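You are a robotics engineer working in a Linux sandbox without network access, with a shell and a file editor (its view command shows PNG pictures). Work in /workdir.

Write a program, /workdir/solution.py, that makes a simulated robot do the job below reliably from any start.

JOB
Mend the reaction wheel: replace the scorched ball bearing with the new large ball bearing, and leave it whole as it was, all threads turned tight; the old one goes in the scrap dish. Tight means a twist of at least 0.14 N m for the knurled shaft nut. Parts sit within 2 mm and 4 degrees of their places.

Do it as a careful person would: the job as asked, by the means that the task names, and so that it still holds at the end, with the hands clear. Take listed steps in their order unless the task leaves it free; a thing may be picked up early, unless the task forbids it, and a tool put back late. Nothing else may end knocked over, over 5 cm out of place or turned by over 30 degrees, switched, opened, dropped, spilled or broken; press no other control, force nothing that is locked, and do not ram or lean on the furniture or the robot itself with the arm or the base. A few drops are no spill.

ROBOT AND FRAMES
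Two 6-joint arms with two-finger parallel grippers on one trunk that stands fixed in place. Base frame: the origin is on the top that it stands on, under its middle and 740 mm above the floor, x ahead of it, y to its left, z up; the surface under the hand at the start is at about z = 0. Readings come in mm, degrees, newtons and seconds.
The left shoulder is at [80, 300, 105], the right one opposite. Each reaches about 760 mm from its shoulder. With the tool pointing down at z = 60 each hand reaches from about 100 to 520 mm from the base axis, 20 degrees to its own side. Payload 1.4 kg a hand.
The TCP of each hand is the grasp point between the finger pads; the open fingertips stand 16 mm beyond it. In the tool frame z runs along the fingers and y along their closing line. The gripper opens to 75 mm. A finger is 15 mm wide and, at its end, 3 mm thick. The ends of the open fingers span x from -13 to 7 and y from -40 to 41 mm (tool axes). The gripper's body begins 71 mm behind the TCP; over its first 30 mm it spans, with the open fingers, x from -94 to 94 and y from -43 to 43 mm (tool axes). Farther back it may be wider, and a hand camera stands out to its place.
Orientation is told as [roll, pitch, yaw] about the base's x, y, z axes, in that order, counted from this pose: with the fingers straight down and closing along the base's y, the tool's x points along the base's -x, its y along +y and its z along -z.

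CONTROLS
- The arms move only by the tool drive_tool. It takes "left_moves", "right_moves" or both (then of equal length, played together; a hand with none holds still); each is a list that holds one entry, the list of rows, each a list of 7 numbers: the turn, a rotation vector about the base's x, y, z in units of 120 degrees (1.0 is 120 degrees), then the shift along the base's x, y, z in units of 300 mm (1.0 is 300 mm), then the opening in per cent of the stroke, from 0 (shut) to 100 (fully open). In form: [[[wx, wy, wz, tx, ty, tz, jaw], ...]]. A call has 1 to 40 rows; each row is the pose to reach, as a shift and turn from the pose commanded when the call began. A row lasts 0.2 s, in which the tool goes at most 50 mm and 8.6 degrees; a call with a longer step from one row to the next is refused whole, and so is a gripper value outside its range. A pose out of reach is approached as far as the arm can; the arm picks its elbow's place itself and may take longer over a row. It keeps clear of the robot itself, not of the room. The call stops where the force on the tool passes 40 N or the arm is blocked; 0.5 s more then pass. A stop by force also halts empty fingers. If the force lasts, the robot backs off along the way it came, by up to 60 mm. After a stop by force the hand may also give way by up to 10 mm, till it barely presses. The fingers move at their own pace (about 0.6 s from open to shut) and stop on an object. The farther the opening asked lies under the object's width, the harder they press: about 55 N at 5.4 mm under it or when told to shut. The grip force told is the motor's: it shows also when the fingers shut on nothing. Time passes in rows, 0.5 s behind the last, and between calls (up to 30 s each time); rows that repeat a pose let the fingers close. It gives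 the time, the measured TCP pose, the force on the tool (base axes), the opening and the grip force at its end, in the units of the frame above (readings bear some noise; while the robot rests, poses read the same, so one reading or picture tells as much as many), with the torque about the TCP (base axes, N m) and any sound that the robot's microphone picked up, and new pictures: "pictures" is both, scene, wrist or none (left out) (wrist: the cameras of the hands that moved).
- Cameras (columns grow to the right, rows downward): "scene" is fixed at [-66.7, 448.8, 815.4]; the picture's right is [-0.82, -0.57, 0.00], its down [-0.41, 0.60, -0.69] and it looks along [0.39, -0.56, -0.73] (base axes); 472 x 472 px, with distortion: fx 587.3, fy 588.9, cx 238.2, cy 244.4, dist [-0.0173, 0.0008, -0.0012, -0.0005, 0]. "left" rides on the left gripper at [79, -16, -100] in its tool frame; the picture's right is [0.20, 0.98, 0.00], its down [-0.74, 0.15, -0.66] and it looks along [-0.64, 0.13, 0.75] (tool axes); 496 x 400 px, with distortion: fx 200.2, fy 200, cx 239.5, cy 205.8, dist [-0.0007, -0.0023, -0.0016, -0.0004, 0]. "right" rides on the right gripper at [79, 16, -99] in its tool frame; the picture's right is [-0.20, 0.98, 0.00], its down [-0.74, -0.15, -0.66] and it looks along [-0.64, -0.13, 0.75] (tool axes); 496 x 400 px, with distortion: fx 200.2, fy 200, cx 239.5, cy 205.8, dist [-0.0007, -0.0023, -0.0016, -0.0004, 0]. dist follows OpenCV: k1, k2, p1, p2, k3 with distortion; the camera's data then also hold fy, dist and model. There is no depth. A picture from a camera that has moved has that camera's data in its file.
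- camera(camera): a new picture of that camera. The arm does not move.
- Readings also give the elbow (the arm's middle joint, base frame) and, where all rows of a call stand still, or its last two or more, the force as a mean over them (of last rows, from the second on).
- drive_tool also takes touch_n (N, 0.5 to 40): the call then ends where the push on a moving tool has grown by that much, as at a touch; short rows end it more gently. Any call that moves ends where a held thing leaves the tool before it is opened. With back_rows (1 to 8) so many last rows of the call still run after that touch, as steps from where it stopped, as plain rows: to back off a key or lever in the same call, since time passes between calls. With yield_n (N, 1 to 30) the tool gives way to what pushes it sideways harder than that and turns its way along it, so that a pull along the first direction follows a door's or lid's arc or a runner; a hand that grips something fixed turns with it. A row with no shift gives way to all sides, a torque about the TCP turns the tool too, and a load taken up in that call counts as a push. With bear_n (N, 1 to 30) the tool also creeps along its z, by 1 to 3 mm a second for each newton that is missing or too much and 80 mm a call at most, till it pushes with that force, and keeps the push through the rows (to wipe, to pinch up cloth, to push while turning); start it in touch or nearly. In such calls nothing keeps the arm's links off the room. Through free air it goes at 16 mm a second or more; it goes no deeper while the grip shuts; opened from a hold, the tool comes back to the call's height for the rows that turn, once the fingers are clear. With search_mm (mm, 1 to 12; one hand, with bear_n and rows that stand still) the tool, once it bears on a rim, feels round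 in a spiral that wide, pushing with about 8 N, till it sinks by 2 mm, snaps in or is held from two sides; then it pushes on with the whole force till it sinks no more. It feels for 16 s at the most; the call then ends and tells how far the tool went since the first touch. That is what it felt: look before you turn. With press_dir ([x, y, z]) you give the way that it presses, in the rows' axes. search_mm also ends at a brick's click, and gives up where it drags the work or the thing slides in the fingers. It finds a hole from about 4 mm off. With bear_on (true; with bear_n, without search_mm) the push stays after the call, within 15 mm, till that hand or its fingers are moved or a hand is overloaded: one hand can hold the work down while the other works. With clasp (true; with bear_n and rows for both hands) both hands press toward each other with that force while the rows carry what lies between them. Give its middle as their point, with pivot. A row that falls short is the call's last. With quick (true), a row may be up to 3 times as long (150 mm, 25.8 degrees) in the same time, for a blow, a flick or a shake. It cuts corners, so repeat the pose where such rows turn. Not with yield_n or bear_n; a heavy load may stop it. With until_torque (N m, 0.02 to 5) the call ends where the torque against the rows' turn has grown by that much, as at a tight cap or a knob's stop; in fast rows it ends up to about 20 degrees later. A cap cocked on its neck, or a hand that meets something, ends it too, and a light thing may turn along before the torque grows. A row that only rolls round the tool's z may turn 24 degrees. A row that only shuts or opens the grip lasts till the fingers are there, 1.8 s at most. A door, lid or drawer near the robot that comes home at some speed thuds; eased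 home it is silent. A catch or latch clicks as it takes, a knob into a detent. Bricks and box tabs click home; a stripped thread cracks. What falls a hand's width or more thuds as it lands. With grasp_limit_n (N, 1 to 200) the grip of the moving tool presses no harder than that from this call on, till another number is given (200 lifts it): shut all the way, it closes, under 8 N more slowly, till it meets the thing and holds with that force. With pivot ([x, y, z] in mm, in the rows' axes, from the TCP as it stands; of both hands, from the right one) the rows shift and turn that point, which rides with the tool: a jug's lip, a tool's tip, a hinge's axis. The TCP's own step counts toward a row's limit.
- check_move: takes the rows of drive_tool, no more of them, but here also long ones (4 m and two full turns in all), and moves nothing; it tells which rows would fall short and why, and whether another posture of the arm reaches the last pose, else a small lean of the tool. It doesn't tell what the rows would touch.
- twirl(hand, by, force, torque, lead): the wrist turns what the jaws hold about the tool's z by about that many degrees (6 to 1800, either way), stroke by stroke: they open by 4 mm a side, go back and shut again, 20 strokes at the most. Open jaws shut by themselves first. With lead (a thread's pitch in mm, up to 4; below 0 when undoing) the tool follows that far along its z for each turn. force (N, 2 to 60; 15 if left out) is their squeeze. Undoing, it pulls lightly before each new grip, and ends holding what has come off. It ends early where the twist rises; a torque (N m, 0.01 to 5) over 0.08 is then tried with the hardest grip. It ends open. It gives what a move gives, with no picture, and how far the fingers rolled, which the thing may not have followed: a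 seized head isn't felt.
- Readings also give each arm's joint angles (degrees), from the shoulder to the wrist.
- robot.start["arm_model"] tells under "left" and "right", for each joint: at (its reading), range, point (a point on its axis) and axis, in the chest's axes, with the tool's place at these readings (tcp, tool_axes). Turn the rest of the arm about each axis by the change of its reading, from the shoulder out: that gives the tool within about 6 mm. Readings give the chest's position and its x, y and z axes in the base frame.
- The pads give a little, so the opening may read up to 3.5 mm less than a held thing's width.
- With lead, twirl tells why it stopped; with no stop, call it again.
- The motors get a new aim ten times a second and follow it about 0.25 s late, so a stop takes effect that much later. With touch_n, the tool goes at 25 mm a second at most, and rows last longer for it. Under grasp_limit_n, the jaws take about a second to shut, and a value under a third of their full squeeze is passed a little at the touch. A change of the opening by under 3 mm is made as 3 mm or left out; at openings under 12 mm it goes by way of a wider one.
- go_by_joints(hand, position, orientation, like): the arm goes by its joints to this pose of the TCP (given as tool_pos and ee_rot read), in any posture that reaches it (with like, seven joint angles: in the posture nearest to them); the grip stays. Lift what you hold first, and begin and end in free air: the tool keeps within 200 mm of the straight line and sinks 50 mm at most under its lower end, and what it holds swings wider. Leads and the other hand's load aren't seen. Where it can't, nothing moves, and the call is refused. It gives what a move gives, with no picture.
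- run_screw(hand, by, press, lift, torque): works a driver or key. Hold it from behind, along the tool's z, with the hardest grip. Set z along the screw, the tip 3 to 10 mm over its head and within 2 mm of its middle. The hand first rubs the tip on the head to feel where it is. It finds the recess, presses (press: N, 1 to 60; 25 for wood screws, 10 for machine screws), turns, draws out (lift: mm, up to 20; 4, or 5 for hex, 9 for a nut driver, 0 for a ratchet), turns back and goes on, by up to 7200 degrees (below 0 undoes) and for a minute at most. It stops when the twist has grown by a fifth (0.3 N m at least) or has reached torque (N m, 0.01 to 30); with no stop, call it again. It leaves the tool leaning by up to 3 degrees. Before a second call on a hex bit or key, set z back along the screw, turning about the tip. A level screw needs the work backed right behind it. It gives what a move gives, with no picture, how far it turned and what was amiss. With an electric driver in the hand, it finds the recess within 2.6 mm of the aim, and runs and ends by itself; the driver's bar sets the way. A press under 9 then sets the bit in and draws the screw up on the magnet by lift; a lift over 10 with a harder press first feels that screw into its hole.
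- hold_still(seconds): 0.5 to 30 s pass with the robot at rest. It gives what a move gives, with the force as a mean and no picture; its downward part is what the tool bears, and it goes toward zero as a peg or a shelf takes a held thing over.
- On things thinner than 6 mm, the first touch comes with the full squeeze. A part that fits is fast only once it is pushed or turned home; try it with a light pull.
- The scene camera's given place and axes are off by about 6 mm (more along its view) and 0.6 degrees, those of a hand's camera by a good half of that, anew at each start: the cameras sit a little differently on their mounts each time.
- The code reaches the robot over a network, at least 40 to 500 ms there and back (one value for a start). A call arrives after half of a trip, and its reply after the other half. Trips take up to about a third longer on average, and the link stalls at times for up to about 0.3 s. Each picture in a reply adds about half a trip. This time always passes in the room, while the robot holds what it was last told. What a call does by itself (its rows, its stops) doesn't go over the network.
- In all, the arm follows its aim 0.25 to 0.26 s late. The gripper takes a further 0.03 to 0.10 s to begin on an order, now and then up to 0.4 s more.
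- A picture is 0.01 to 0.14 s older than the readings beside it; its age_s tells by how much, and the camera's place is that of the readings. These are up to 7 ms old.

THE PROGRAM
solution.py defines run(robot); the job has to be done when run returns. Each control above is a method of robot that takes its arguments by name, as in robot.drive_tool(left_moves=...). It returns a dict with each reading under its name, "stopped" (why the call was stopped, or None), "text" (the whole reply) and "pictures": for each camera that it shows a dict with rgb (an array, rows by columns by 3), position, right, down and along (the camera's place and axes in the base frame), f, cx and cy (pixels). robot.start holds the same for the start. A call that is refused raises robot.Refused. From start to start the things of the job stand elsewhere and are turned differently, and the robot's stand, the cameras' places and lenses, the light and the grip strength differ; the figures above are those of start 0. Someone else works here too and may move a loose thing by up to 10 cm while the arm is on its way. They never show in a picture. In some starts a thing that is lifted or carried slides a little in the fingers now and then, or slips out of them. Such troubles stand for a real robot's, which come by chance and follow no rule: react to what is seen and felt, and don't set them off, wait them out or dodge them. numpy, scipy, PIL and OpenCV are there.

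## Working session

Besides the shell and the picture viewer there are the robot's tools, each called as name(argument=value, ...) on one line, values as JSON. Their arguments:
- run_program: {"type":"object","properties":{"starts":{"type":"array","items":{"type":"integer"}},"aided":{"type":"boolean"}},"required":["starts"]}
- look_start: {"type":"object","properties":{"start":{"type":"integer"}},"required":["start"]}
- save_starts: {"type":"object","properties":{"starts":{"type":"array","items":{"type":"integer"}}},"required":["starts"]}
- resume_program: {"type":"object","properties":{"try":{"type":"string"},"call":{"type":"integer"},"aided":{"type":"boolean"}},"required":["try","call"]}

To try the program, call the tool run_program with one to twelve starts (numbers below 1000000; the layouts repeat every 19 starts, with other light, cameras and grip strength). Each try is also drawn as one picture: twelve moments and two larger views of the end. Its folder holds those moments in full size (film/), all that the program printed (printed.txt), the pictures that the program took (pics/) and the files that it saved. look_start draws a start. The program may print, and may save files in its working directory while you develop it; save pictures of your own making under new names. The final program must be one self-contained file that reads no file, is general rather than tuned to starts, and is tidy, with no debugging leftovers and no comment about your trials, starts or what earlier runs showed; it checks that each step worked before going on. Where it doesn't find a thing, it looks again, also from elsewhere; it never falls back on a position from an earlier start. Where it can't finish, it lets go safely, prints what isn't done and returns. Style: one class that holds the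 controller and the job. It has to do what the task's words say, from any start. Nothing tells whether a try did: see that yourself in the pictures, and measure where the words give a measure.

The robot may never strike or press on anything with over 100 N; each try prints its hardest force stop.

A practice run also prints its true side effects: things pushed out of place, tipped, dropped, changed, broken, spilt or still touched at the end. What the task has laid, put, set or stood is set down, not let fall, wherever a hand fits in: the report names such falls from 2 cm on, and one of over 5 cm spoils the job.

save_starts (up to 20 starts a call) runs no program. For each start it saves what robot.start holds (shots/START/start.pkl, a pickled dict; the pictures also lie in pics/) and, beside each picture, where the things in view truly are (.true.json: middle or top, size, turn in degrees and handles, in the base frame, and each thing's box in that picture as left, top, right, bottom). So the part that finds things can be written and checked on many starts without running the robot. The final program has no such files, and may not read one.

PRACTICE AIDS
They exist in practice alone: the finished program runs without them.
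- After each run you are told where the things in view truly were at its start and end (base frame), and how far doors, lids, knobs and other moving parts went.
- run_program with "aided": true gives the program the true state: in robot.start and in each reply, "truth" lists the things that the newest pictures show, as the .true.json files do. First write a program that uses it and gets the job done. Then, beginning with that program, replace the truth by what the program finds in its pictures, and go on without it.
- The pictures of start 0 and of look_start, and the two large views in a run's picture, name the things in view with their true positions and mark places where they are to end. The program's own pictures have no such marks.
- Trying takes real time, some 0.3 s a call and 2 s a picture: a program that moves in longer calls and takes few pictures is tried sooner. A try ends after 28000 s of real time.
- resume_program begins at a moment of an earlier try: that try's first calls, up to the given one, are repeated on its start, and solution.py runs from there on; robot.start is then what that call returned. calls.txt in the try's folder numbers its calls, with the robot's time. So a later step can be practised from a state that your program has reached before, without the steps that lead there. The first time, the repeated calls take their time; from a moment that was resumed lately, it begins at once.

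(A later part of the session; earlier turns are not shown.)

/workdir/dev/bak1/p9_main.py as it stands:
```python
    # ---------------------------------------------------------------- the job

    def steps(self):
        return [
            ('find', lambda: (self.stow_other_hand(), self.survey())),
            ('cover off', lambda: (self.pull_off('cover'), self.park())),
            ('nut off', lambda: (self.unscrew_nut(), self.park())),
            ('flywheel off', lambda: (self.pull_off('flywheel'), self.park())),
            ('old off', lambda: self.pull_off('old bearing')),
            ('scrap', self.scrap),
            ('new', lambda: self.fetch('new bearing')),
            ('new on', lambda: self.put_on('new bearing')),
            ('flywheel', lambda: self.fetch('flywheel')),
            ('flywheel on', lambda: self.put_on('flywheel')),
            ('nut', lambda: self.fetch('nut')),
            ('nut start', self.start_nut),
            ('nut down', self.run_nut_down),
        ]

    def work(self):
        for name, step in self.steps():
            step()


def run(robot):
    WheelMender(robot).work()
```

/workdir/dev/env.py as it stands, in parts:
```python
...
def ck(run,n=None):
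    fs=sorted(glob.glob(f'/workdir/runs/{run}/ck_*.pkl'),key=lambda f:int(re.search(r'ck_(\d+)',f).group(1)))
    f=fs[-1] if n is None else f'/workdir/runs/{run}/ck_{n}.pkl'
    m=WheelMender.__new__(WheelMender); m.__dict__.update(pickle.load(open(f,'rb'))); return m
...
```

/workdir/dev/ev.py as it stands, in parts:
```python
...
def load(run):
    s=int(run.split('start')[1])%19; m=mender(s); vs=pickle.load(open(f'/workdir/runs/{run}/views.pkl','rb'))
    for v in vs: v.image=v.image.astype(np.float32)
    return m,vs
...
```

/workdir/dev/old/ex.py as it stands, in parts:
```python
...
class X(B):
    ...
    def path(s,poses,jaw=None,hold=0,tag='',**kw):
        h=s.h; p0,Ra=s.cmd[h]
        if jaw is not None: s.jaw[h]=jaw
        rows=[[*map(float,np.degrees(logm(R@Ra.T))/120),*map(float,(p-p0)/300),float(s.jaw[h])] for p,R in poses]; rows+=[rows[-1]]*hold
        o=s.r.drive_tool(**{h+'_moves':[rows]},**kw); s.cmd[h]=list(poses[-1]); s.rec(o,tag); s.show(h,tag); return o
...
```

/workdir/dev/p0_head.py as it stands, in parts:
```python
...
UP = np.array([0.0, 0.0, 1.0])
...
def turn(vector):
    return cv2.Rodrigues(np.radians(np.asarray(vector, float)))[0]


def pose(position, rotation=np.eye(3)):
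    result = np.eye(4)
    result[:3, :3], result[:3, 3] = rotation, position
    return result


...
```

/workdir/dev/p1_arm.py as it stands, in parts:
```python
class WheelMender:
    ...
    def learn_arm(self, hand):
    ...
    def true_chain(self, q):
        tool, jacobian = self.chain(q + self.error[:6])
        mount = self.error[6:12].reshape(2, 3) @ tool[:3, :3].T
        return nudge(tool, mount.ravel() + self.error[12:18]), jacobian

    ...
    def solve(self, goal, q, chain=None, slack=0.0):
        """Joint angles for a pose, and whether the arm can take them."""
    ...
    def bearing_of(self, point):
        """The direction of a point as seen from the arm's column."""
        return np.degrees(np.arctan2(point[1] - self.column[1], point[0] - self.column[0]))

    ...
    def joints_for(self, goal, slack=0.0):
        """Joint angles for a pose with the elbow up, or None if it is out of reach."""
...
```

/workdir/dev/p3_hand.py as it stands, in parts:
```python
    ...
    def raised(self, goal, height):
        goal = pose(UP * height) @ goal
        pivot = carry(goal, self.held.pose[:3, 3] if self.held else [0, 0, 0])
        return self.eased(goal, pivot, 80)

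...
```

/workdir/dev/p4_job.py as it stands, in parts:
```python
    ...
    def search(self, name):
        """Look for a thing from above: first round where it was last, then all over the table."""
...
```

run_program(starts=[1,4,5,11,12,13,14,23], aided=true)

```text
start 1: the program ran to its end; ended at 777 s after 1240 calls; force stops 0; side effects: none; picture: runs/061_start1/film.png
truly, at the start (base frame, mm): large ball bearing middle [108.0, -43.0, 5.0], turned 98.0 degrees; wheel cover middle [170.0, 80.0, 61.0], turned -90.0 degrees; scrap dish inside top [220.0, -210.0, 4.0], turned -90.0 degrees; scrap dish middle [220.0, -210.0, 11.0], turned -90.0 degrees; leaflet middle [474.0, -15.0, 133.0], turned -78.0 degrees
truly, at the end (base frame, mm): large ball bearing middle [57.0, -96.0, 5.0], turned -168.0 degrees; wheel cover middle [170.0, 80.0, 61.0], turned -90.0 degrees; scrap dish inside top [220.0, -210.0, 4.0], turned -90.0 degrees; scrap dish middle [220.0, -210.0, 11.0], turned -90.0 degrees; metal wrist band middle [97.0, -720.0, 30.0], turned -90.0 degrees; leaflet middle [474.0, -15.0, 133.0], turned -78.0 degrees; wrist band tester test button middle [247.0, -835.0, 83.0], slid to -0.0 (shut 0.0, open 5.0)
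truly, parts that move: wrist band tester test button slides from 0 (shut) to 5 (open) mm: -0 at the start, -0 to -0 on the way, -0 at the end
The other hand could not help, as a place is out of reach.
## shove failed [  44. -102.    0.] a place is out of reach
## barred 44 9 left [202 459 182] ['[177 132 200]']
## withdraw failed a move was cut short: left hand out of reach, approached as far as the arm can
The other hand could not help, as the new bearing is out of reach.
## detour 367 2 left [42 -125 61] ['[42 -125 114]', '[181 -120 150]', '[51 -120 112]', '[51 -120 55]']
## FETCHED from [  38. -115.    0.] calls 323-377 58 s
The other hand could not help, as the new bearing is out of reach.
The other hand could not help, as the new bearing is out of reach.
The other hand could not help, as the new bearing is out of reach.
The other hand could not help, as the new bearing is out of reach.
The other hand could not help, as a move was cut short: right hand out of reach, approached as far as the arm can.
   TRUTH large bal [-113 -176] z0 tilt0 | wheel cov [0 0] z18 tilt0 | scrap dis [50 -290] z0 tilt0

start 4: the program ran to its end; ended at 408 s after 772 calls; force stops 0; side effects: rw large is still touched; picture: runs/061_start4/film.png
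truly, at the start (base frame, mm): large ball bearing middle [53.0, 124.0, 5.0], turned -17.0 degrees; wheel cover middle [270.0, 180.0, 61.0], turned -90.0 degrees; scrap dish inside top [320.0, -110.0, 4.0], turned -90.0 degrees; leaflet middle [539.0, 178.0, 133.0], turned -94.0 degrees; scrap dish middle [320.0, -110.0, 11.0], turned -90.0 degrees; metal wrist band middle [197.0, -620.0, 30.0], turned -90.0 degrees; wrist band tester test button middle [347.0, -735.0, 83.0], slid to -0.0 (shut 0.0, open 5.0)
truly, at the end (base frame, mm): large ball bearing middle [2.0, 63.0, 5.0], turned -99.0 degrees; wheel cover middle [270.0, 180.0, 61.0], turned -90.0 degrees; scrap dish inside top [320.0, -110.0, 4.0], turned -90.0 degrees; metal wrist band middle [197.0, -620.0, 30.0], turned -90.0 degrees; wrist band tester test button middle [347.0, -735.0, 83.0], slid to -0.0 (shut 0.0, open 5.0); metal wrist band middle [197.0, -762.0, 30.0], turned -60.0 degrees; scrap dish middle [320.0, -110.0, 11.0], turned -90.0 degrees
truly, parts that move: wrist band tester test button slides from 0 (shut) to 5 (open) mm: -0 at the start, -0 to -0 on the way, -0 at the end
## shove failed [ 8. 84.  0.] a move was cut short: left hand out of reach, approached as far as the arm can
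## barred 64 9 left [-3 69 50] ['[-3 69 115]', '[178 132 200]']
## withdraw failed a move was cut short: left hand out of reach, approached as far as the arm can
Trying again, as a move was cut short: left hand out of reach, approached as far as the arm can.
== recover: checkpoint 82 t=83 bias 
The other hand could not help, as the new bearing is out of reach.
Trying again, as a place is out of reach.
== recover: checkpoint 261 t=154 bia
The other hand could not help, as a move was cut short: right hand out of reach, approached as far as the arm can.
Trying again, as the new bearing is out of reach.
== recover: checkpoint 500 t=190 bia
## detour 550 2 right [-2 119 63] ['[-2 119 112]', '[129 117 150]', '[-1 117 112]', '[-1 117 82]']
The other hand could not help, as the new bearing is out of reach.
## detour 697 4 right [-4 124 165] ['[126 124 165]', '[212 -469 185]']
Trying again, as a move was cut short: left hand out of reach, approached as far as the arm can.
== recover: checkpoint 762 t=399 bia
Trying again, as a move was cut short: left hand out of reach, approached as far as the arm can.
== recover: checkpoint 766 t=403 bia
Trying again, as a move was cut short: left hand out of reach, approached as far as the arm can.
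== recover: checkpoint 769 t=406 bia
## FAILED from [ 6. 82.  0.] a move was cut short: left hand out of reach, approached as far as the arm can 75 772
   TRUTH large bal [-268 -117] z0 tilt1 | wheel cov [0 0] z18 tilt0 | scrap dis [50 -290] z0 tilt0

start 5: the program ran to its end; ended at 553 s after 454 calls; force stops 0; side effects: none; picture: runs/061_start5/film.png
truly, at the start (base frame, mm): large ball bearing middle [99.0, -89.0, 5.0], turned 141.0 degrees; wheel cover middle [270.0, 80.0, 61.0], turned -90.0 degrees; scrap dish inside top [320.0, -210.0, 4.0], turned -90.0 degrees; scrap dish middle [320.0, -210.0, 11.0], turned -90.0 degrees; leaflet middle [539.0, 74.0, 133.0], turned -80.0 degrees
truly, at the end (base frame, mm): 
truly, parts that move: wrist band tester test button slides from 0 (shut) to 5 (open) mm: -0 at the start, -0 to -0 on the way, -0 at the end
## FETCHED from [  42. -113.    0.] calls 66-77 17 s
The other hand could not help, as the new bearing is out of reach.
## FETCHED from [ 22. -95.   0.] calls 327-336 14 s
## barred 370 9 right [94 -85 37] ['[94 -85 67]', '[48 -65 67]', '[48 -65 37]']
The other hand could not help, as a move was cut short: right hand out of reach, approached as far as the arm can.
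## barred 383 9 right [92 -73 101] ['[48 -65 67]', '[48 -65 37]']
## shove failed [ 44. -59.   0.] a move was cut short: right hand out of reach, approached as far as the arm can
## FETCHED from [ 17. -95.   0.] calls 438-448 16 s
   TRUTH large bal [-164 -168] z0 tilt179 | wheel cov [0 0] z18 tilt0 | scrap dis [50 -290] z0 tilt0

start 11: the program ran to its end; ended at 125 s after 81 calls; force stops 0; side effects: none; picture: runs/061_start11/film.png
truly, at the start (base frame, mm): large ball bearing middle [73.0, 106.0, 5.0], turned 106.0 degrees; wheel cover middle [270.0, 180.0, 61.0], turned -90.0 degrees; scrap dish inside top [247.0, -61.0, 4.0], turned -8.0 degrees; leaflet middle [555.0, 79.0, 133.0], turned -95.0 degrees; scrap dish middle [247.0, -61.0, 11.0], turned -8.0 degrees
truly, at the end (base frame, mm): large ball bearing middle [-12.0, 67.0, 5.0], turned 113.0 degrees; wheel cover middle [270.0, 180.0, 61.0], turned -90.0 degrees; scrap dish inside top [247.0, -61.0, 4.0], turned -8.0 degrees; metal wrist band middle [197.0, -620.0, 30.0], turned -90.0 degrees; scrap dish middle [247.0, -61.0, 11.0], turned -8.0 degrees; wrist band tester test button middle [347.0, -735.0, 83.0], slid to -0.0 (shut 0.0, open 5.0); metal wrist band middle [197.0, -762.0, 30.0], turned -60.0 degrees
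truly, parts that move: wrist band tester test button slides from 0 (shut) to 5 (open) mm: -0 at the start, -0 to -0 on the way, -0 at the end
## shove failed [ 16. 113.   0.] a place is out of reach
Trying again, as the new bearing slipped out of the fingers.
== recover: checkpoint 63 t=106 bias
Trying again, as a move was cut short: left hand out of reach, approached as far as the arm can.
== recover: checkpoint 66 t=110 bias
Trying again, as a move was cut short: left hand out of reach, approached as far as the arm can.
== recover: checkpoint 69 t=112 bias
Trying again, as a move was cut short: left hand out of reach, approached as far as the arm can.
== recover: checkpoint 72 t=116 bias
Trying again, as a move was cut short: left hand out of reach, approached as far as the arm can.
== recover: checkpoint 75 t=119 bias
Trying again, as a move was cut short: left hand out of reach, approached as far as the arm can.
== recover: checkpoint 78 t=122 bias
## FAILED from [-7. 76.  0.] a move was cut short: left hand out of reach, approached as far as the arm can 50 81
   TRUTH large bal [-282 -113] z0 tilt0 | wheel cov [0 0] z18 tilt0 | scrap dis [-23 -241] z0 tilt0

start 12: the program ran to its end; ended at 377 s after 260 calls; force stops 0; side effects: none; picture: runs/061_start12/film.png
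truly, at the start (base frame, mm): large ball bearing middle [78.0, -52.0, 5.0], turned -161.0 degrees; wheel cover middle [220.0, 130.0, 61.0], turned -90.0 degrees; scrap dish inside top [270.0, -160.0, 4.0], turned -90.0 degrees; scrap dish middle [270.0, -160.0, 11.0], turned -90.0 degrees; leaflet middle [489.0, 147.0, 133.0], turned -82.0 degrees
truly, at the end (base frame, mm): large ball bearing middle [79.0, -54.0, 5.0], turned 91.0 degrees; wheel cover middle [220.0, 130.0, 61.0], turned -90.0 degrees; scrap dish inside top [270.0, -160.0, 4.0], turned -90.0 degrees; scrap dish middle [270.0, -160.0, 11.0], turned -90.0 degrees; metal wrist band middle [147.0, -670.0, 30.0], turned -90.0 degrees; wrist band tester test button middle [297.0, -785.0, 83.0], slid to -0.0 (shut 0.0, open 5.0); metal wrist band middle [147.0, -812.0, 30.0], turned -60.0 degrees
truly, parts that move: wrist band tester test button slides from 0 (shut) to 5 (open) mm: -0 at the start, -0 to -0 on the way, -0 at the end
## FETCHED from [  8. -97.   0.] calls 46-57 14 s
## FETCHED from [ 24. -73.   0.] calls 109-160 18 s
## FETCHED from [  38. -127.    0.] calls 209-253 50 s
## detour 254 2 left [31 -135 38] ['[31 -135 65]', '[209 -49 150]', '[80 -50 65]', '[80 -50 35]']
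   TRUTH large bal [-141 -184] z0 tilt0 | wheel cov [0 0] z18 tilt0 | scrap dis [50 -290] z0 tilt0

start 13: the program ran to its end; ended at 612 s after 709 calls; force stops 0; side effects: none; picture: runs/061_start13/film.png
truly, at the start (base frame, mm): large ball bearing middle [89.0, -87.0, 5.0], turned -97.0 degrees; wheel cover middle [270.0, 80.0, 61.0], turned -90.0 degrees; scrap dish inside top [320.0, -210.0, 4.0], turned -90.0 degrees; scrap dish middle [320.0, -210.0, 11.0], turned -90.0 degrees; leaflet middle [476.0, 170.0, 133.0], turned -92.0 degrees
truly, at the end (base frame, mm): large ball bearing middle [95.0, -89.0, 5.0], turned 94.0 degrees; wheel cover middle [270.0, 80.0, 61.0], turned -90.0 degrees; scrap dish inside top [320.0, -210.0, 4.0], turned -90.0 degrees; scrap dish middle [320.0, -210.0, 11.0], turned -90.0 degrees; metal wrist band middle [197.0, -720.0, 30.0], turned -90.0 degrees; wrist band tester test button middle [347.0, -835.0, 83.0], slid to -0.0 (shut 0.0, open 5.0); metal wrist band middle [197.0, -862.0, 30.0], turned -60.0 degrees
truly, parts that move: wrist band tester test button slides from 0 (shut) to 5 (open) mm: -0 at the start, -0 to -0 on the way, -0 at the end
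The other hand could not help, as the new bearing is out of reach.
## FETCHED from [   7. -129.    0.] calls 256-343 60 s
## detour 344 2 left [9 -139 33] ['[9 -139 67]', '[221 -84 150]', '[91 -84 67]', '[91 -84 37]']
The other hand could not help, as the new bearing is out of reach.
## FETCHED from [  9. -97.   0.] calls 586-596 16 s
## FETCHED from [ -7. -97.   0.] calls 644-703 28 s
   TRUTH large bal [-175 -169] z0 tilt0 | wheel cov [0 0] z18 tilt0 | scrap dis [50 -290] z0 tilt0

start 14: the program ran to its end; ended at 246 s after 256 calls; force stops 0; side effects: none; picture: runs/061_start14/film.png
truly, at the start (base frame, mm): large ball bearing middle [86.0, 70.0, 5.0], turned 171.0 degrees; wheel cover middle [220.0, 130.0, 61.0], turned -90.0 degrees; scrap dish inside top [257.0, -41.0, 4.0], turned -104.0 degrees; leaflet middle [438.0, 131.0, 133.0], turned -93.0 degrees; scrap dish middle [257.0, -41.0, 11.0], turned -104.0 degrees
truly, at the end (base frame, mm): large ball bearing middle [89.0, 70.0, 5.0], turned -78.0 degrees; wheel cover middle [220.0, 130.0, 61.0], turned -90.0 degrees; scrap dish inside top [257.0, -41.0, 4.0], turned -104.0 degrees; scrap dish middle [257.0, -41.0, 11.0], turned -104.0 degrees; metal wrist band middle [147.0, -670.0, 30.0], turned -90.0 degrees; leaflet middle [438.0, 131.0, 133.0], turned -93.0 degrees; metal wrist band middle [147.0, -812.0, 30.0], turned -60.0 degrees
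truly, parts that move: wrist band tester test button slides from 0 (shut) to 5 (open) mm: -0 at the start, -0 to -0 on the way, -0 at the end
## FETCHED from [ 29. 132.   0.] calls 121-151 24 s
## detour 166 2 left [30 131 37] ['[30 131 64]', '[230 74 150]', '[101 73 64]', '[101 73 34]']
## FETCHED from [29. 73.  0.] calls 188-215 42 s
## FETCHED from [ 43. 116.   0.] calls 239-250 16 s
   TRUTH large bal [-131 -60] z0 tilt0 | wheel cov [0 0] z18 tilt0 | scrap dis [37 -171] z0 tilt0

start 23: the program ran to its end; ended at 196 s after 150 calls; force stops 0; side effects: rw large is still touched; picture: runs/061_start23/film.png
truly, at the start (base frame, mm): wheel cover middle [270.0, 180.0, 61.0], turned -90.0 degrees; leaflet middle [539.0, 178.0, 133.0], turned -94.0 degrees; scrap dish middle [320.0, -110.0, 11.0], turned -90.0 degrees
truly, at the end (base frame, mm): large ball bearing middle [8.0, 73.0, 6.0], turned -71.0 degrees; wheel cover middle [270.0, 180.0, 61.0], turned -90.0 degrees; scrap dish inside top [320.0, -110.0, 4.0], turned -90.0 degrees; metal wrist band middle [197.0, -620.0, 30.0], turned -90.0 degrees; wrist band tester test button middle [347.0, -735.0, 83.0], slid to -0.0 (shut 0.0, open 5.0); metal wrist band middle [197.0, -762.0, 30.0], turned -60.0 degrees; scrap dish middle [320.0, -110.0, 11.0], turned -90.0 degrees
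truly, parts that move: wrist band tester test button slides from 0 (shut) to 5 (open) mm: -0 at the start, -0 to -0 on the way, -0 at the end
## FETCHED from [-29. 113.   0.] calls 47-84 31 s
Trying again, as a move was cut short: left hand out of reach, approached as far as the arm can.
== recover: checkpoint 126 t=164 bia
Trying again, as a move was cut short: left hand out of reach, approached as far as the arm can.
== recover: checkpoint 130 t=170 bia
Trying again, as a move was cut short: left hand out of reach, approached as far as the arm can.
== recover: checkpoint 134 t=175 bia
Trying again, as a move was cut short: left hand out of reach, approached as far as the arm can.
== recover: checkpoint 138 t=180 bia
Trying again, as a move was cut short: left hand out of reach, approached as far as the arm can.
== recover: checkpoint 142 t=185 bia
Trying again, as a move was cut short: left hand out of reach, approached as far as the arm can.
== recover: checkpoint 146 t=190 bia
## FAILED from [ 6. 83.  0.] a move was cut short: left hand out of reach, approached as far as the arm can 111 150
   TRUTH wheel cov [0 0] z18 tilt0 | scrap dis [50 -290] z0 tilt0 | large bal [-262 -107] z1 tilt2
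```

```bash
cd /workdir; cp dev/final_057.py solution.py; for r in 061_start23:111 061_start11:50; do run=${r%:*}; n=${r#*:}; echo == $run; awk "/== shoved: checkpoint $n /{p=1} p" runs/$run/log.txt | grep -v "^     \|TRUTH" | cut -c1-230 | head -34; done; grep -n "barred 44" -B6 -A6 runs/061_start1/log.txt | cut -c1-250
```

```text
== 061_start23
== shoved: checkpoint 111 t=139 bias [-0.05 0.01 0.19 -1.27 0.26 0.01] lag [0.33 0.58 0.84 0.60 0.77 0.63] err [-0.1 1.1 -0.8 0.2 -0.1 -1.6] jig [272.9 182.3 0.9] {'dish': '[53 -289]', 'new bearing': '[-217 -54]'}
   hold new bearing yaw 45 lean -0
 114 t144 go [-217.9 -53.5 50.0] miss [-1.5 2.5 3.0 0.4 0.7 -0.2] F [0.0 0.7 1.1] Tz -0.02 w 51.8 
## hold new bearing yaw 30 lean 35
 117 t151 go [-270.0 -95.2 53.7] miss [0.4 3.5 -0.4 0.6 0.2 0.2] F [-1.4 0.0 1.6] Tz 0.02 w 51.8 
 118 t153 go [-271.5 -93.3 21.8] miss [1.7 0.6 -0.5 0.2 -0.4 0.3] F [-0.3 2.4 6.4] Tz -0.06 w 51.5 
 119 t154 go [-271.6 -92.5 20.0] miss [1.3 0.4 -1.4 0.0 -0.4 0.1] F [0.1 1.6 3.5] Tz 0.02 w 51.5 
 120 t156 go [-271.4 -92.9 19.2] miss [1.5 -0.1 -1.4 -0.1 -0.3 0.2] F [-1.9 2.6 6.6] Tz -0.06 w 51.8 
 121 t157 go [-271.4 -93.1 18.7] miss [1.2 -0.2 -1.6 0.1 -0.2 0.3] F [-4.8 3.8 9.9] Tz 0.17 w 51.5 
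 122 t158 go [-271.0 -93.5 18.2] miss [1.6 -0.7 -1.9 0.0 -0.3 0.0] F [-4.1 5.6 12.5] Tz 0.16 w 51.5 
 123 jaw 0 -> 30.6 54.2 moved [1.6 -5.4 0.0 -1.5 -0.1 0.7]
   !! 124 None ["left hand out of reach, approached as far as the arm can: row 1 (row 1: the arm would meet the robot's body; short by 5.0 mm and 1.0 degrees)"]
 126 t164 go [-271.2 -98.1 20.1] miss [-0.4 4.6 -3.3 1.3 -0.5 -0.4] F [0.2 0.1 0.8] Tz 0.03 w 30.6 
Trying again, as a move was cut short: left hand out of reach, approached as far as the arm can.
== recover: checkpoint 126 t=164 bias [-0.17 0.47 0.49 -1.04 0.49 -0.17] lag [0.55 0.83 1.00 0.45 0.74 0.37] err [-0.1 1.2 -0.7 0.1 -0.1 -1.6] jig [272.5 182.0 0.8] {'dish': '[54 -289]'}
   !! 127 None ["left hand out of reach, approached as far as the arm can: row 1 (row 1: the arm would meet the robot's body; short by 23.0 mm and 3.0 degrees)"]
   !! 129 None ["left hand out of reach, approached as far as the arm can: row 1 (row 1: the arm would meet the robot's body; short by 11.0 mm and 2.0 degrees)"]
 130 t170 go [-270.8 -102.7 23.3] miss [0.1 -0.7 1.3 -0.3 0.2 0.1] F [0.6 -0.5 0.6] Tz -0.02 w 30.6 
Trying again, as a move was cut short: left hand out of reach, approached as far as the arm can.
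== recover: checkpoint 130 t=170 bias [-0.17 0.47 0.49 -1.04 0.49 -0.17] lag [0.55 0.83 1.00 0.45 0.74 0.37] err [-0.1 1.2 -0.7 0.1 -0.1 -1.6] jig [272.5 182.0 0.8] {'dish': '[54 -289]'}
   !! 131 None ["left hand out of reach, approached as far as the arm can: row 1 (row 1: the arm would meet the robot's body; short by 12.0 mm and 2.0 degrees)"]
   !! 133 None ["left hand out of reach, approached as far as the arm can: row 1 (row 1: the arm would meet the robot's body; short by 5.0 mm and 0.0 degrees)"]
 134 t175 go [-270.9 -102.0 22.0] miss [-0.1 -0.1 0.0 0.1 -0.0 0.0] F [-1.0 0.3 0.2] Tz 0.02 w 30.6 
Trying again, as a move was cut short: left hand out of reach, approached as far as the arm can.
== recover: checkpoint 134 t=175 bias [-0.17 0.47 0.49 -1.04 0.49 -0.17] lag [0.55 0.83 1.00 0.45 0.74 0.37] err [-0.1 1.2 -0.7 0.1 -0.1 -1.6] jig [272.5 182.0 0.8] {'dish': '[54 -289]'}
   !! 135 None ["left hand out of reach, approached as far as the arm can: row 1 (row 1: the arm would meet the robot's body; short by 12.0 mm and 2.0 degrees)"]
   !! 137 None ["left hand out of reach, approached as far as the arm can: row 1 (row 1: the arm would meet the robot's body; short by 7.0 mm and 1.0 degrees)"]
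 138 t180 go [-270.8 -101.8 22.0] miss [-0.0 -0.1 0.1 -0.0 0.0 -0.0] F [0.8 0.7 -0.5] Tz -0.02 w 30.6 
Trying again, as a move was cut short: left hand out of reach, approached as far as the arm can.
== recover: checkpoint 138 t=180 bias [-0.17 0.47 0.49 -1.04 0.49 -0.17] lag [0.55 0.83 1.00 0.45 0.74 0.37] err [-0.1 1.2 -0.7 0.1 -0.1 -1.6] jig [272.5 182.0 0.8] {'dish': '[54 -289]'}
   !! 139 None ["left hand out of reach, approached as far as the arm can: row 1 (row 1: the arm would meet the robot's body; short by 12.0 mm and 2.0 degrees)"]
   !! 141 None ["left hand out of reach, approached as far as the arm can: row 1 (row 1: the arm would meet the robot's body; short by 8.0 mm and 1.0 degrees)"]
 142 t185 go [-270.8 -101.7 21.9] miss [-0.0 -0.1 0.2 -0.1 0.0 -0.0] F [0.8 -0.5 0.6] Tz 0.00 w 30.6 
Trying again, as a move was cut short: left hand out of reach, approached as far as the arm can.
== 061_start11
== shoved: checkpoint 50 t=88 bias [-0.03 0.12 0.17 -0.80 -0.12 -0.18] lag [0.50 0.45 0.67 0.60 0.44 0.48] err [0.4 0.6 -0.7 -1.4 -2.5 1.2] jig [276.2 171.8 -0.7] {'dish': '[-17 -237]', 'new bearing': '[-196 -72]'}
   hold new bearing yaw 30 lean -0
 53 t92 go [-196.7 -70.8 50.0] miss [0.2 4.4 2.6 0.6 0.4 0.2] F [-0.2 -0.4 1.6] Tz -0.05 w 51.4 
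## hold new bearing yaw 30 lean 35
 56 t97 go [-282.4 -90.4 55.1] miss [0.3 0.5 -0.3 0.5 -0.2 -0.0] F [-0.4 -0.6 0.9] Tz 0.02 w 51.4 
 57 t99 go [-285.5 -89.4 21.8] miss [0.2 -1.1 -1.1 -0.2 -0.1 0.4] F [0.8 3.8 6.8] Tz -0.04 w 51.4 
 58 t100 go [-285.6 -89.8 20.1] miss [-0.3 -1.4 -1.7 -0.3 0.0 0.4] F [-0.7 6.6 9.8] Tz -0.15 w 51.4 
 59 t101 go [-285.2 -90.1 19.4] miss [0.2 -1.8 -1.6 -0.5 -0.0 0.5] F [0.5 7.3 13.5] Tz -0.21 w 51.4 
 60 t102 go [-285.2 -90.4 19.2] miss [0.1 -2.3 -1.8 -0.5 -0.0 0.5] F [1.6 7.1 14.0] Tz -0.24 w 51.4 
 61 t103 go [-285.1 -90.0 18.7] miss [0.2 -2.4 -0.8 -0.7 -0.0 0.4] F [1.9 8.8 13.2] Tz -0.27 w 51.4 
 62 jaw 0 -> 30.8 50.6 moved [-1.0 -8.3 0.9 -1.9 0.4 1.0]
Trying again, as the new bearing slipped out of the fingers.
== recover: checkpoint 63 t=106 bias [-0.18 0.92 0.67 -1.66 0.55 0.48] lag [0.36 0.93 0.94 0.60 0.66 0.69] err [0.2 0.7 -0.7 -1.3 -2.7 1.0] jig [275.5 172.2 -0.7] {'dish': '[-16 -237]'}
 64 jaw 46 -> 46.2 0.0 moved [-0.5 -1.4 1.4 -0.3 0.1 0.0]
   !! 65 None ["left hand out of reach, approached as far as the arm can: row 1 (row 1: the arm would meet the robot's body; short by 8.0 mm and 1.0 degrees)"]
 66 t110 go [-287.0 -102.1 41.8] miss [1.6 3.6 -0.2 1.0 -0.5 -0.1] F [0.3 0.2 -0.5] Tz 0.00 w 46.2 
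Trying again, as a move was cut short: left hand out of reach, approached as far as the arm can.
== recover: checkpoint 66 t=110 bias [-0.18 0.92 0.50 -1.66 0.52 0.48] lag [0.36 0.93 0.85 0.60 0.68 0.69] err [0.2 0.7 -0.7 -1.3 -2.7 1.0] jig [275.5 172.2 -0.7] {'dish': '[-16 -237]'}
 67 jaw 60.2 -> 60.2 0.1 moved [0.0 0.1 -0.1 0.0 0.0 0.0]
   !! 68 None ["left hand out of reach, approached as far as the arm can: row 1 (row 1: the arm would meet the robot's body; short by 9.0 mm and 1.0 degrees)"]
   !! 69 None ["left hand out of reach, approached as far as the arm can: row 1 (row 1: the arm would meet the robot's body; short by 7.0 mm and 1.0 degrees)"]
 69 t112 go [-288.5 -105.6 41.8] miss [-0.2 -0.0 -0.2 0.1 -0.1 -0.3] F [0.1 0.1 -0.4] Tz 0.02 w 60.2 
Trying again, as a move was cut short: left hand out of reach, approached as far as the arm can.
== recover: checkpoint 69 t=112 bias [-0.18 0.92 0.50 -1.66 0.52 0.48] lag [0.36 0.93 0.85 0.60 0.68 0.69] err [0.2 0.7 -0.7 -1.3 -2.7 1.0] jig [275.5 172.2 -0.7] {'dish': '[-16 -237]'}
 70 jaw 74.2 -> 74.2 0.1 moved [-0.1 -0.2 0.3 0.0 -0.0 0.0]
   !! 71 None ["left hand out of reach, approached as far as the arm can: row 2 (row 2: the arm would meet the robot's body; short by 7.0 mm and 0.0 degrees)"]
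 72 t116 go [-288.4 -105.7 42.3] miss [1.3 2.7 4.1 0.1 -0.1 -0.0] F [-0.6 -0.1 0.3] Tz 0.07 w 74.2 
Trying again, as a move was cut short: left hand out of reach, approached as far as the arm can.
== recover: checkpoint 72 t=116 bias [-0.18 0.65 0.29 -1.39 0.52 0.48] lag [0.36 0.78 0.74 0.45 0.68 0.69] err [0.2 0.7 -0.7 -1.3 -2.7 1.0] jig [275.5 172.2 -0.7] {'dish': '[-16 -237]'}
 73 jaw 75 -> 74.2 0.0 moved [0.1 0.1 -0.1 0.1 -0.1 0.0]
   !! 74 None ["left hand out of reach, approached as far as the arm can: row 1 (row 1: the arm would meet the robot's body; short by 5.0 mm and 1.0 degrees)"]
   !! 75 None ["left hand out of reach, approached as far as the arm can: row 1 (row 1: the arm would meet the robot's body; short by 3.0 mm and 1.0 degrees)"]
 75 t119 go [-289.6 -108.3 38.1] miss [0.2 0.6 -0.5 0.2 -0.0 0.1] F [-0.3 -0.6 -0.2] Tz 0.01 w 74.2 
Trying again, as a move was cut short: left hand out of reach, approached as far as the arm can.
41-     reg True [0.14 2.42 0.91 0.54 0.03 -0.07]
42-## inspect new bearing 14-23 at [-56 -120] est [-73 -124 7] tilt 1 true [-62 -123 5] tilt 0
43-## hold new bearing yaw 60 lean 25
44-The other hand could not help, as a place is out of reach.
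45- 44 jaw 75 -> 75.0 0.1 moved [0.0 -0.5 -0.2 -0.2 0.1 -0.0]
46-## shove failed [  44. -102.    0.] a place is out of reach
47:## barred 44 9 left [202 459 182] ['[177 132 200]']
48-   !! 54 None ['left hand out of reach, approached as far as the arm can: row 23 (row 23: the arm would meet the other arm; short by 6.0 mm and 2.0 degrees)']
49- 55 t79 go [45.4 378.6 182.0] miss [0.2 1.8 -2.4 -0.5 0.6 1.2] F [-1.0 -0.9 -1.8] Tz 0.00 w 75.0 
50-## withdraw failed a move was cut short: left hand out of reach, approached as far as the arm can
51- 57 t80 go [54.8 388.2 185.0] miss [1.0 0.3 -1.3 -0.0 0.2 0.8] F [-1.9 -1.5 -1.4] Tz 0.02 w 75.0 
52- 58 t81 go [211.7 468.8 185.0] miss [0.6 1.3 -0.7 -0.2 0.1 0.8] F [-0.4 0.6 -0.3] Tz -0.06 w 75.0 
53- 59 t90 go [240.8 -396.1 200.0] miss [-1.3 1.2 1.3 -0.1 -0.3 0.3] F [-0.9 0.4 -0.8] Tz -0.01 w 75.0 {'jaw': 75}
```

View /workdir/runs/061_start23/film.png

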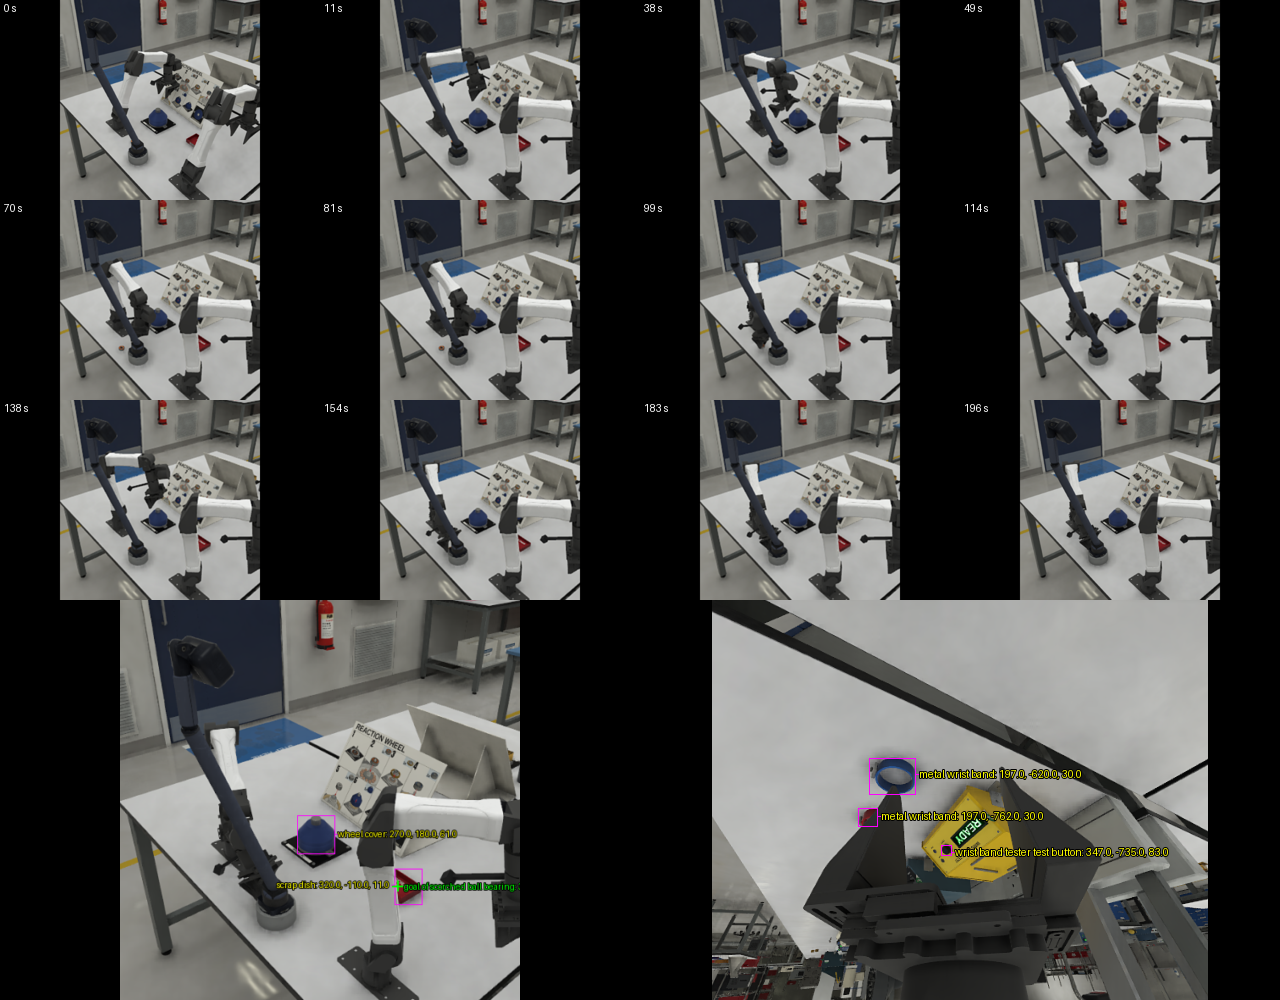

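```bash
cd /workdir; python3 - <<'E'
import json,glob,re,numpy as np
J=[json.loads(l) for l in open('runs/061_start1/joints.txt')]
for j in J:
    if 14<j['n']<45: print(j['n'],np.round(j['q1'],1),np.round(j['want'],1))
import pickle
st=pickle.load(open('shots/0/start.pkl','rb')); print(st['arm_model']['right']['range'])
rows=[]
for f in sorted(glob.glob('runs/0[345]*/log.txt')):
    L=[l for l in open(f) if not l.startswith('     ')]
    for i,l in enumerate(L):
        m=re.match(r'(##|  ) hold (.*) yaw (\S+) lean (\S+)',l)
        if not m: continue
        for k in range(i+1,min(i+14,len(L))):
            if ' hold ' in L[k]: break
            g=re.search(r'jaw 0 -> (\S+) \S+ moved \[(.*)\]',L[k])
            if g:
                p=re.search(r'miss \[(.*?)\] F \[(.*?)\]',L[k-1])
                if p: rows.append((m.group(2),float(m.group(4)),k-i-3,*map(float,p.group(1).split()[:3]),float(p.group(2).split()[2]),np.linalg.norm(list(map(float,g.group(2).split()[:3]))),'slipped' in ''.join(L[k:k+3])))
                break
for name in sorted({r[0] for r in rows}):
    for lo,hi in ((-40,-9),(-9,9),(9,22),(22,40)):
        a=np.array([r[1:] for r in rows if r[0]==name and lo<r[1]<=hi],float)
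        if len(a): print(f'{name:14s} lean {lo}..{hi} n={len(a):3d} steps {a[:,1].mean():.1f} missz {np.percentile(a[:,4],[5,50,95]).round(1)} Fz {np.percentile(a[:,5],[50,90,100]).round(0)} jump {np.percentile(a[:,6],[50,90,100]).round(1)} slipped {a[:,7].sum():.0f}')
E
```

```text
17 [ 74.1  -8.5 125.3  45.7  65.7 -61.2] [ 74.1  -7.9 124.9  45.5  65.6 -61.2]
20 [ 77.1   5.6 102.8  64.6  88.6  30. ] [ 76.9   5.5 102.4  64.8  88.5  29.8]
23 [ 72.6   0.5 116.7  59.5  63.4 -95.8] [ 72.7   0.2 117.   59.2  63.5 -95.4]
[[-148.0, 173.0], [-88.0, 118.0], [0.0, 0.0], [2.0, 175.0], [-88.0, 88.0], [2.0, 178.0], [-118.0, 118.0]]
cover          lean -40..-9 n=  4 steps 2.8 missz [-1.  -0.2  0.4] Fz [0. 5. 6.] jump [1.2 2.  2.3] slipped 0
cover          lean -9..9 n= 66 steps 1.0 missz [-0.7  0.2  1.1] Fz [0. 1. 2.] jump [0.6 1.3 2.8] slipped 2
cover          lean 9..22 n=  2 steps 2.5 missz [0.  1.  2.1] Fz [1. 2. 2.] jump [0.5 0.6 0.6] slipped 0
cover          lean 22..40 n=  5 steps 1.8 missz [-1.5 -0.8 -0.4] Fz [-1.  0.  0.] jump [0.5 1.  1.4] slipped 0
flywheel       lean -40..-9 n=  1 steps 0.0 missz [-0.4 -0.4 -0.4] Fz [-1. -1. -1.] jump [0.7 0.7 0.7] slipped 0
flywheel       lean -9..9 n= 68 steps 0.7 missz [-1.   0.   1.1] Fz [1. 1. 2.] jump [0.6 1.4 1.9] slipped 0
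flywheel       lean 9..22 n=  1 steps 4.0 missz [-0.8 -0.8 -0.8] Fz [0. 0. 0.] jump [1. 1. 1.] slipped 0
new bearing    lean -40..-9 n=  9 steps 1.3 missz [-1.7 -0.7 -0.1] Fz [2. 5. 6.] jump [0.9 2.  2.8] slipped 0
new bearing    lean -9..9 n= 95 steps 2.0 missz [-1.8 -1.3  0.1] Fz [ 4.  9. 12.] jump [1.  2.8 4.3] slipped 0
new bearing    lean 9..22 n=  4 steps 3.2 missz [-2.2 -1.4 -0.2] Fz [ 6. 11. 11.] jump [3.3 7.6 8.3] slipped 0
new bearing    lean 22..40 n= 15 steps 3.6 missz [-2.8 -2.   0.5] Fz [10. 16. 18.] jump [ 2.6  8.2 11.1] slipped 0
nut            lean -40..-9 n= 14 steps 1.9 missz [-1.   0.1  1. ] Fz [-0.  1.  2.] jump [1.1 2.  2.6] slipped 0
nut            lean -9..9 n= 78 steps 1.1 missz [-1.4  0.3  1.4] Fz [ 0.  1. 21.] jump [ 0.8  2.  14.6] slipped 1
nut            lean 9..22 n=  2 steps 3.5 missz [-0.2  0.1  0.4] Fz [0. 1. 1.] jump [3.8 5.9 6.4] slipped 0
nut            lean 22..40 n= 48 steps 1.8 missz [-1.1  0.4  1.4] Fz [ 1.  1. 19.] jump [0.8 1.8 3.1] slipped 0
old bearing    lean -9..9 n=  6 steps 2.0 missz [-1.6 -1.   0.3] Fz [0. 2. 2.] jump [0.5 1.8 2.1] slipped 0
```

```bash
cd /workdir; cat > /tmp/d.py <<'E'
import sys; sys.path.insert(0,'/workdir/dev')
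from env import *
m=ck('061_start1',6); m.learn_arm('right'); m.error[:6]=[-0.3,0.9,0.9,5.6,1.3,-4.2]; m.q=np.array([72.6,0.5,116.7,59.5,63.4,-95.8])
T=m.tool; print(T[:3,3], np.linalg.norm(T[:2,3]-m.column), m.joints_for(T), m.limits)
for h in (0,20,50,105):
    g=pose(UP*h)@T; print(h,m.solve(g,m.q), m.joints_for(g))
    try: print('   raised',m.raised(T,h)[:3,3])
    except Exception as e: print('   ',e)
E
python3 /tmp/d.py; sed -n 30,46p runs/061_start1/log.txt | cut -c1-200
```

```text
[108.39 -42.43  59.65] 262.01525692315033 None [[-145.5  170.5]
 [ -85.5  115.5]
 [   4.5  172.5]
 [ -85.5   85.5]
 [   4.5  175.5]
 [-115.5  115.5]]
0 (array([ 72.6,   0.5, 116.7,  59.5,  63.4, -95.8]), True) None
    a place is out of reach
20 (array([ 72.6 ,  -0.49, 113.05,  64.14,  63.4 , -95.8 ]), True) None
    a place is out of reach
50 (array([ 72.6 ,  -1.31, 106.99,  71.02,  63.4 , -95.8 ]), True) None
    a place is out of reach
105 (array([ 72.6 ,  -0.78,  93.94,  83.54,  63.4 , -95.8 ]), True) None
    a place is out of reach
 14 t36 go [95.4 -98.0 200.0] miss [-0.7 -2.9 -0.4 -0.4 0.1 0.0] F [0.9 -1.4 -1.8] Tz 0.01 w 75.0 {'jaw': 75}
     reg True [6.79 3.22 -6.24 -1.24 1.95 0.63]
     reg True [0.91 2.19 1.54 0.61 -0.23 0.02]
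     reg True [2.14 -2.30 -2.41 -1.15 0.15 0.16]
     reg False 
     reg False 
 17 t46 go [-47.2 -123.9 59.5] miss [0.5 2.3 -0.4 0.0 0.0 0.0] F [-0.8 -0.1 1.0] Tz -0.04 w 75.0 
     reg True [-4.19 -1.81 0.79 -0.20 -0.29 0.59]
 20 t52 go [-53.6 -121.6 101.0] miss [1.2 0.8 1.6 0.2 -0.0 0.0] F [0.2 1.4 1.2] Tz 0.03 w 75.0 
     reg False 
 23 t60 go [-46.9 -122.4 59.5] miss [-0.6 -0.6 -0.1 0.0 -0.1 -0.2] F [-1.2 0.1 -0.1] Tz -0.03 w 75.0 
     reg True [0.14 2.42 0.91 0.54 0.03 -0.07]
## inspect new bearing 14-23 at [-56 -120] est [-73 -124 7] tilt 1 true [-62 -123 5] tilt 0
## hold new bearing yaw 60 lean 25
The other hand could not help, as a place is out of reach.
 44 jaw 75 -> 75.0 0.1 moved [0.0 -0.5 -0.2 -0.2 0.1 -0.0]
## shove failed [  44. -102.    0.] a place is out of reach
```

```bash
cd /workdir; cat >> /tmp/d.py <<'E'
goal=T; direction=m.bearing_of(goal[:3,3]); heading=turn(-UP*direction)@goal[:3,1]
seed=np.array([m.home[0]+direction*m.axes[0,2],20,95,65,90,0]); seed[5]=np.degrees(np.arctan2(-heading[0],heading[1])); print('seed',seed,m.solve(goal,seed))
rng=np.random.default_rng(0)
for hand in ('left','right'):
    m.learn_arm(hand); bad=[]; n=0
    for k in range(4000):
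        q=np.array([rng.uniform(-100,100),rng.uniform(-25,70),rng.uniform(50,150),rng.uniform(0,85),rng.uniform(50,130),rng.uniform(-114,114)])
        T=m.true_chain(q)[0]; d=np.linalg.norm(T[:2,3]-m.column)
        if not(0<T[2,3]<220 and 140<d<560 and T[2,2]<-0.6): continue
        n+=1; r=m.joints_for(T)
        if r is None or np.abs(r-q).max()>1: bad.append(np.r_[q,d,T[2,3]].round())
    print(hand,n,len(bad)); print(np.array(bad[:12]))
E
python3 /tmp/d.py | tail -32
```

```text
[108.39 -42.43  59.65] 262.01525692315033 None [[-145.5  170.5]
 [ -85.5  115.5]
 [   4.5  172.5]
 [ -85.5   85.5]
 [   4.5  175.5]
 [-115.5  115.5]]
0 (array([ 72.6,   0.5, 116.7,  59.5,  63.4, -95.8]), True) None
    a place is out of reach
20 (array([ 72.6 ,  -0.49, 113.05,  64.14,  63.4 , -95.8 ]), True) None
    a place is out of reach
50 (array([ 72.6 ,  -1.31, 106.99,  71.02,  63.4 , -95.8 ]), True) None
    a place is out of reach
105 (array([ 72.6 ,  -0.78,  93.94,  83.54,  63.4 , -95.8 ]), True) None
    a place is out of reach
seed [79.83 20.   95.   65.   90.   92.02] (array([ 72.6,   0.5, 116.7,  59.5,  63.4, 264.2]), False)
left 1047 0
[]
right 1051 298
[[ -94.   17.  100.   43.   71. -113.  443.   78.]
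 [ -26.   -6.  127.   66.   75. -110.  219.   49.]
 [ -40.   26.   96.   32.  125. -111.  491.  102.]
 [ -79.   20.   99.   40.   64.  111.  457.  100.]
 [ -74.    5.  100.   79.  108. -104.  305.  144.]
 [ -93.   34.   77.   36.   53.   99.  540.  143.]
 [  40.   45.   58.   68.   84.  113.  518.   65.]
 [  -4.   20.   89.   64.   84.   96.  401.   99.]
 [  93.    1.  113.   40.  107. -111.  392.  130.]
 [ -98.   35.   63.   63.   65.   78.  493.  150.]
 [  77.   -4.  131.    1.   97.   87.  423.  115.]
 [  36.   34.   72.   43.   66.  104.  548.  141.]]
```

```bash
cd /workdir; cat > /tmp/e.py <<'E'
import sys; sys.path.insert(0,'/workdir/dev')
from env import *
m=ck('061_start1',6)
for hand in ('left','right'):
    m.learn_arm(hand); print(hand,m.axes[5]@m.tool_home[:3,2],m.axes[0,2],m.inward,m.home)
E
python3 /tmp/e.py; grep -n "def withdraw" -A10 dev/p9_main.py; grep -n "withdraw" dev/p*.py
```

```text
left -0.9999999990279331 -0.9999999999989999 -1.0 [ 0.52 25.16 78.07 77.25 89.51  0.6 ]
right 0.9999999992411348 0.9999999999989999 1.0 [ 0.52 24.4  73.58 81.42 89.71  0.87]
51:    def withdraw(self):
52-        """Put down or let go of what is held, and lift the hand clear."""
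53-        if self.held and self.held.name not in self.stack:
54-            self.rise(max(self.clear_height(self.held.name) - self.load_height(), 0))
55-            self.set_down()
56-        self.held = None
57-        self.set_jaw(75)
58-        self.rise(max(165 - self.tool[2, 3], 0))
59-
60-    def steps(self):
61-        plan = [('take the cover off', self.park, 'cover'),
dev/p9_main.py:32:        helper.withdraw()
dev/p9_main.py:51:    def withdraw(self):
dev/p9_main.py:84:            self.withdraw()
```

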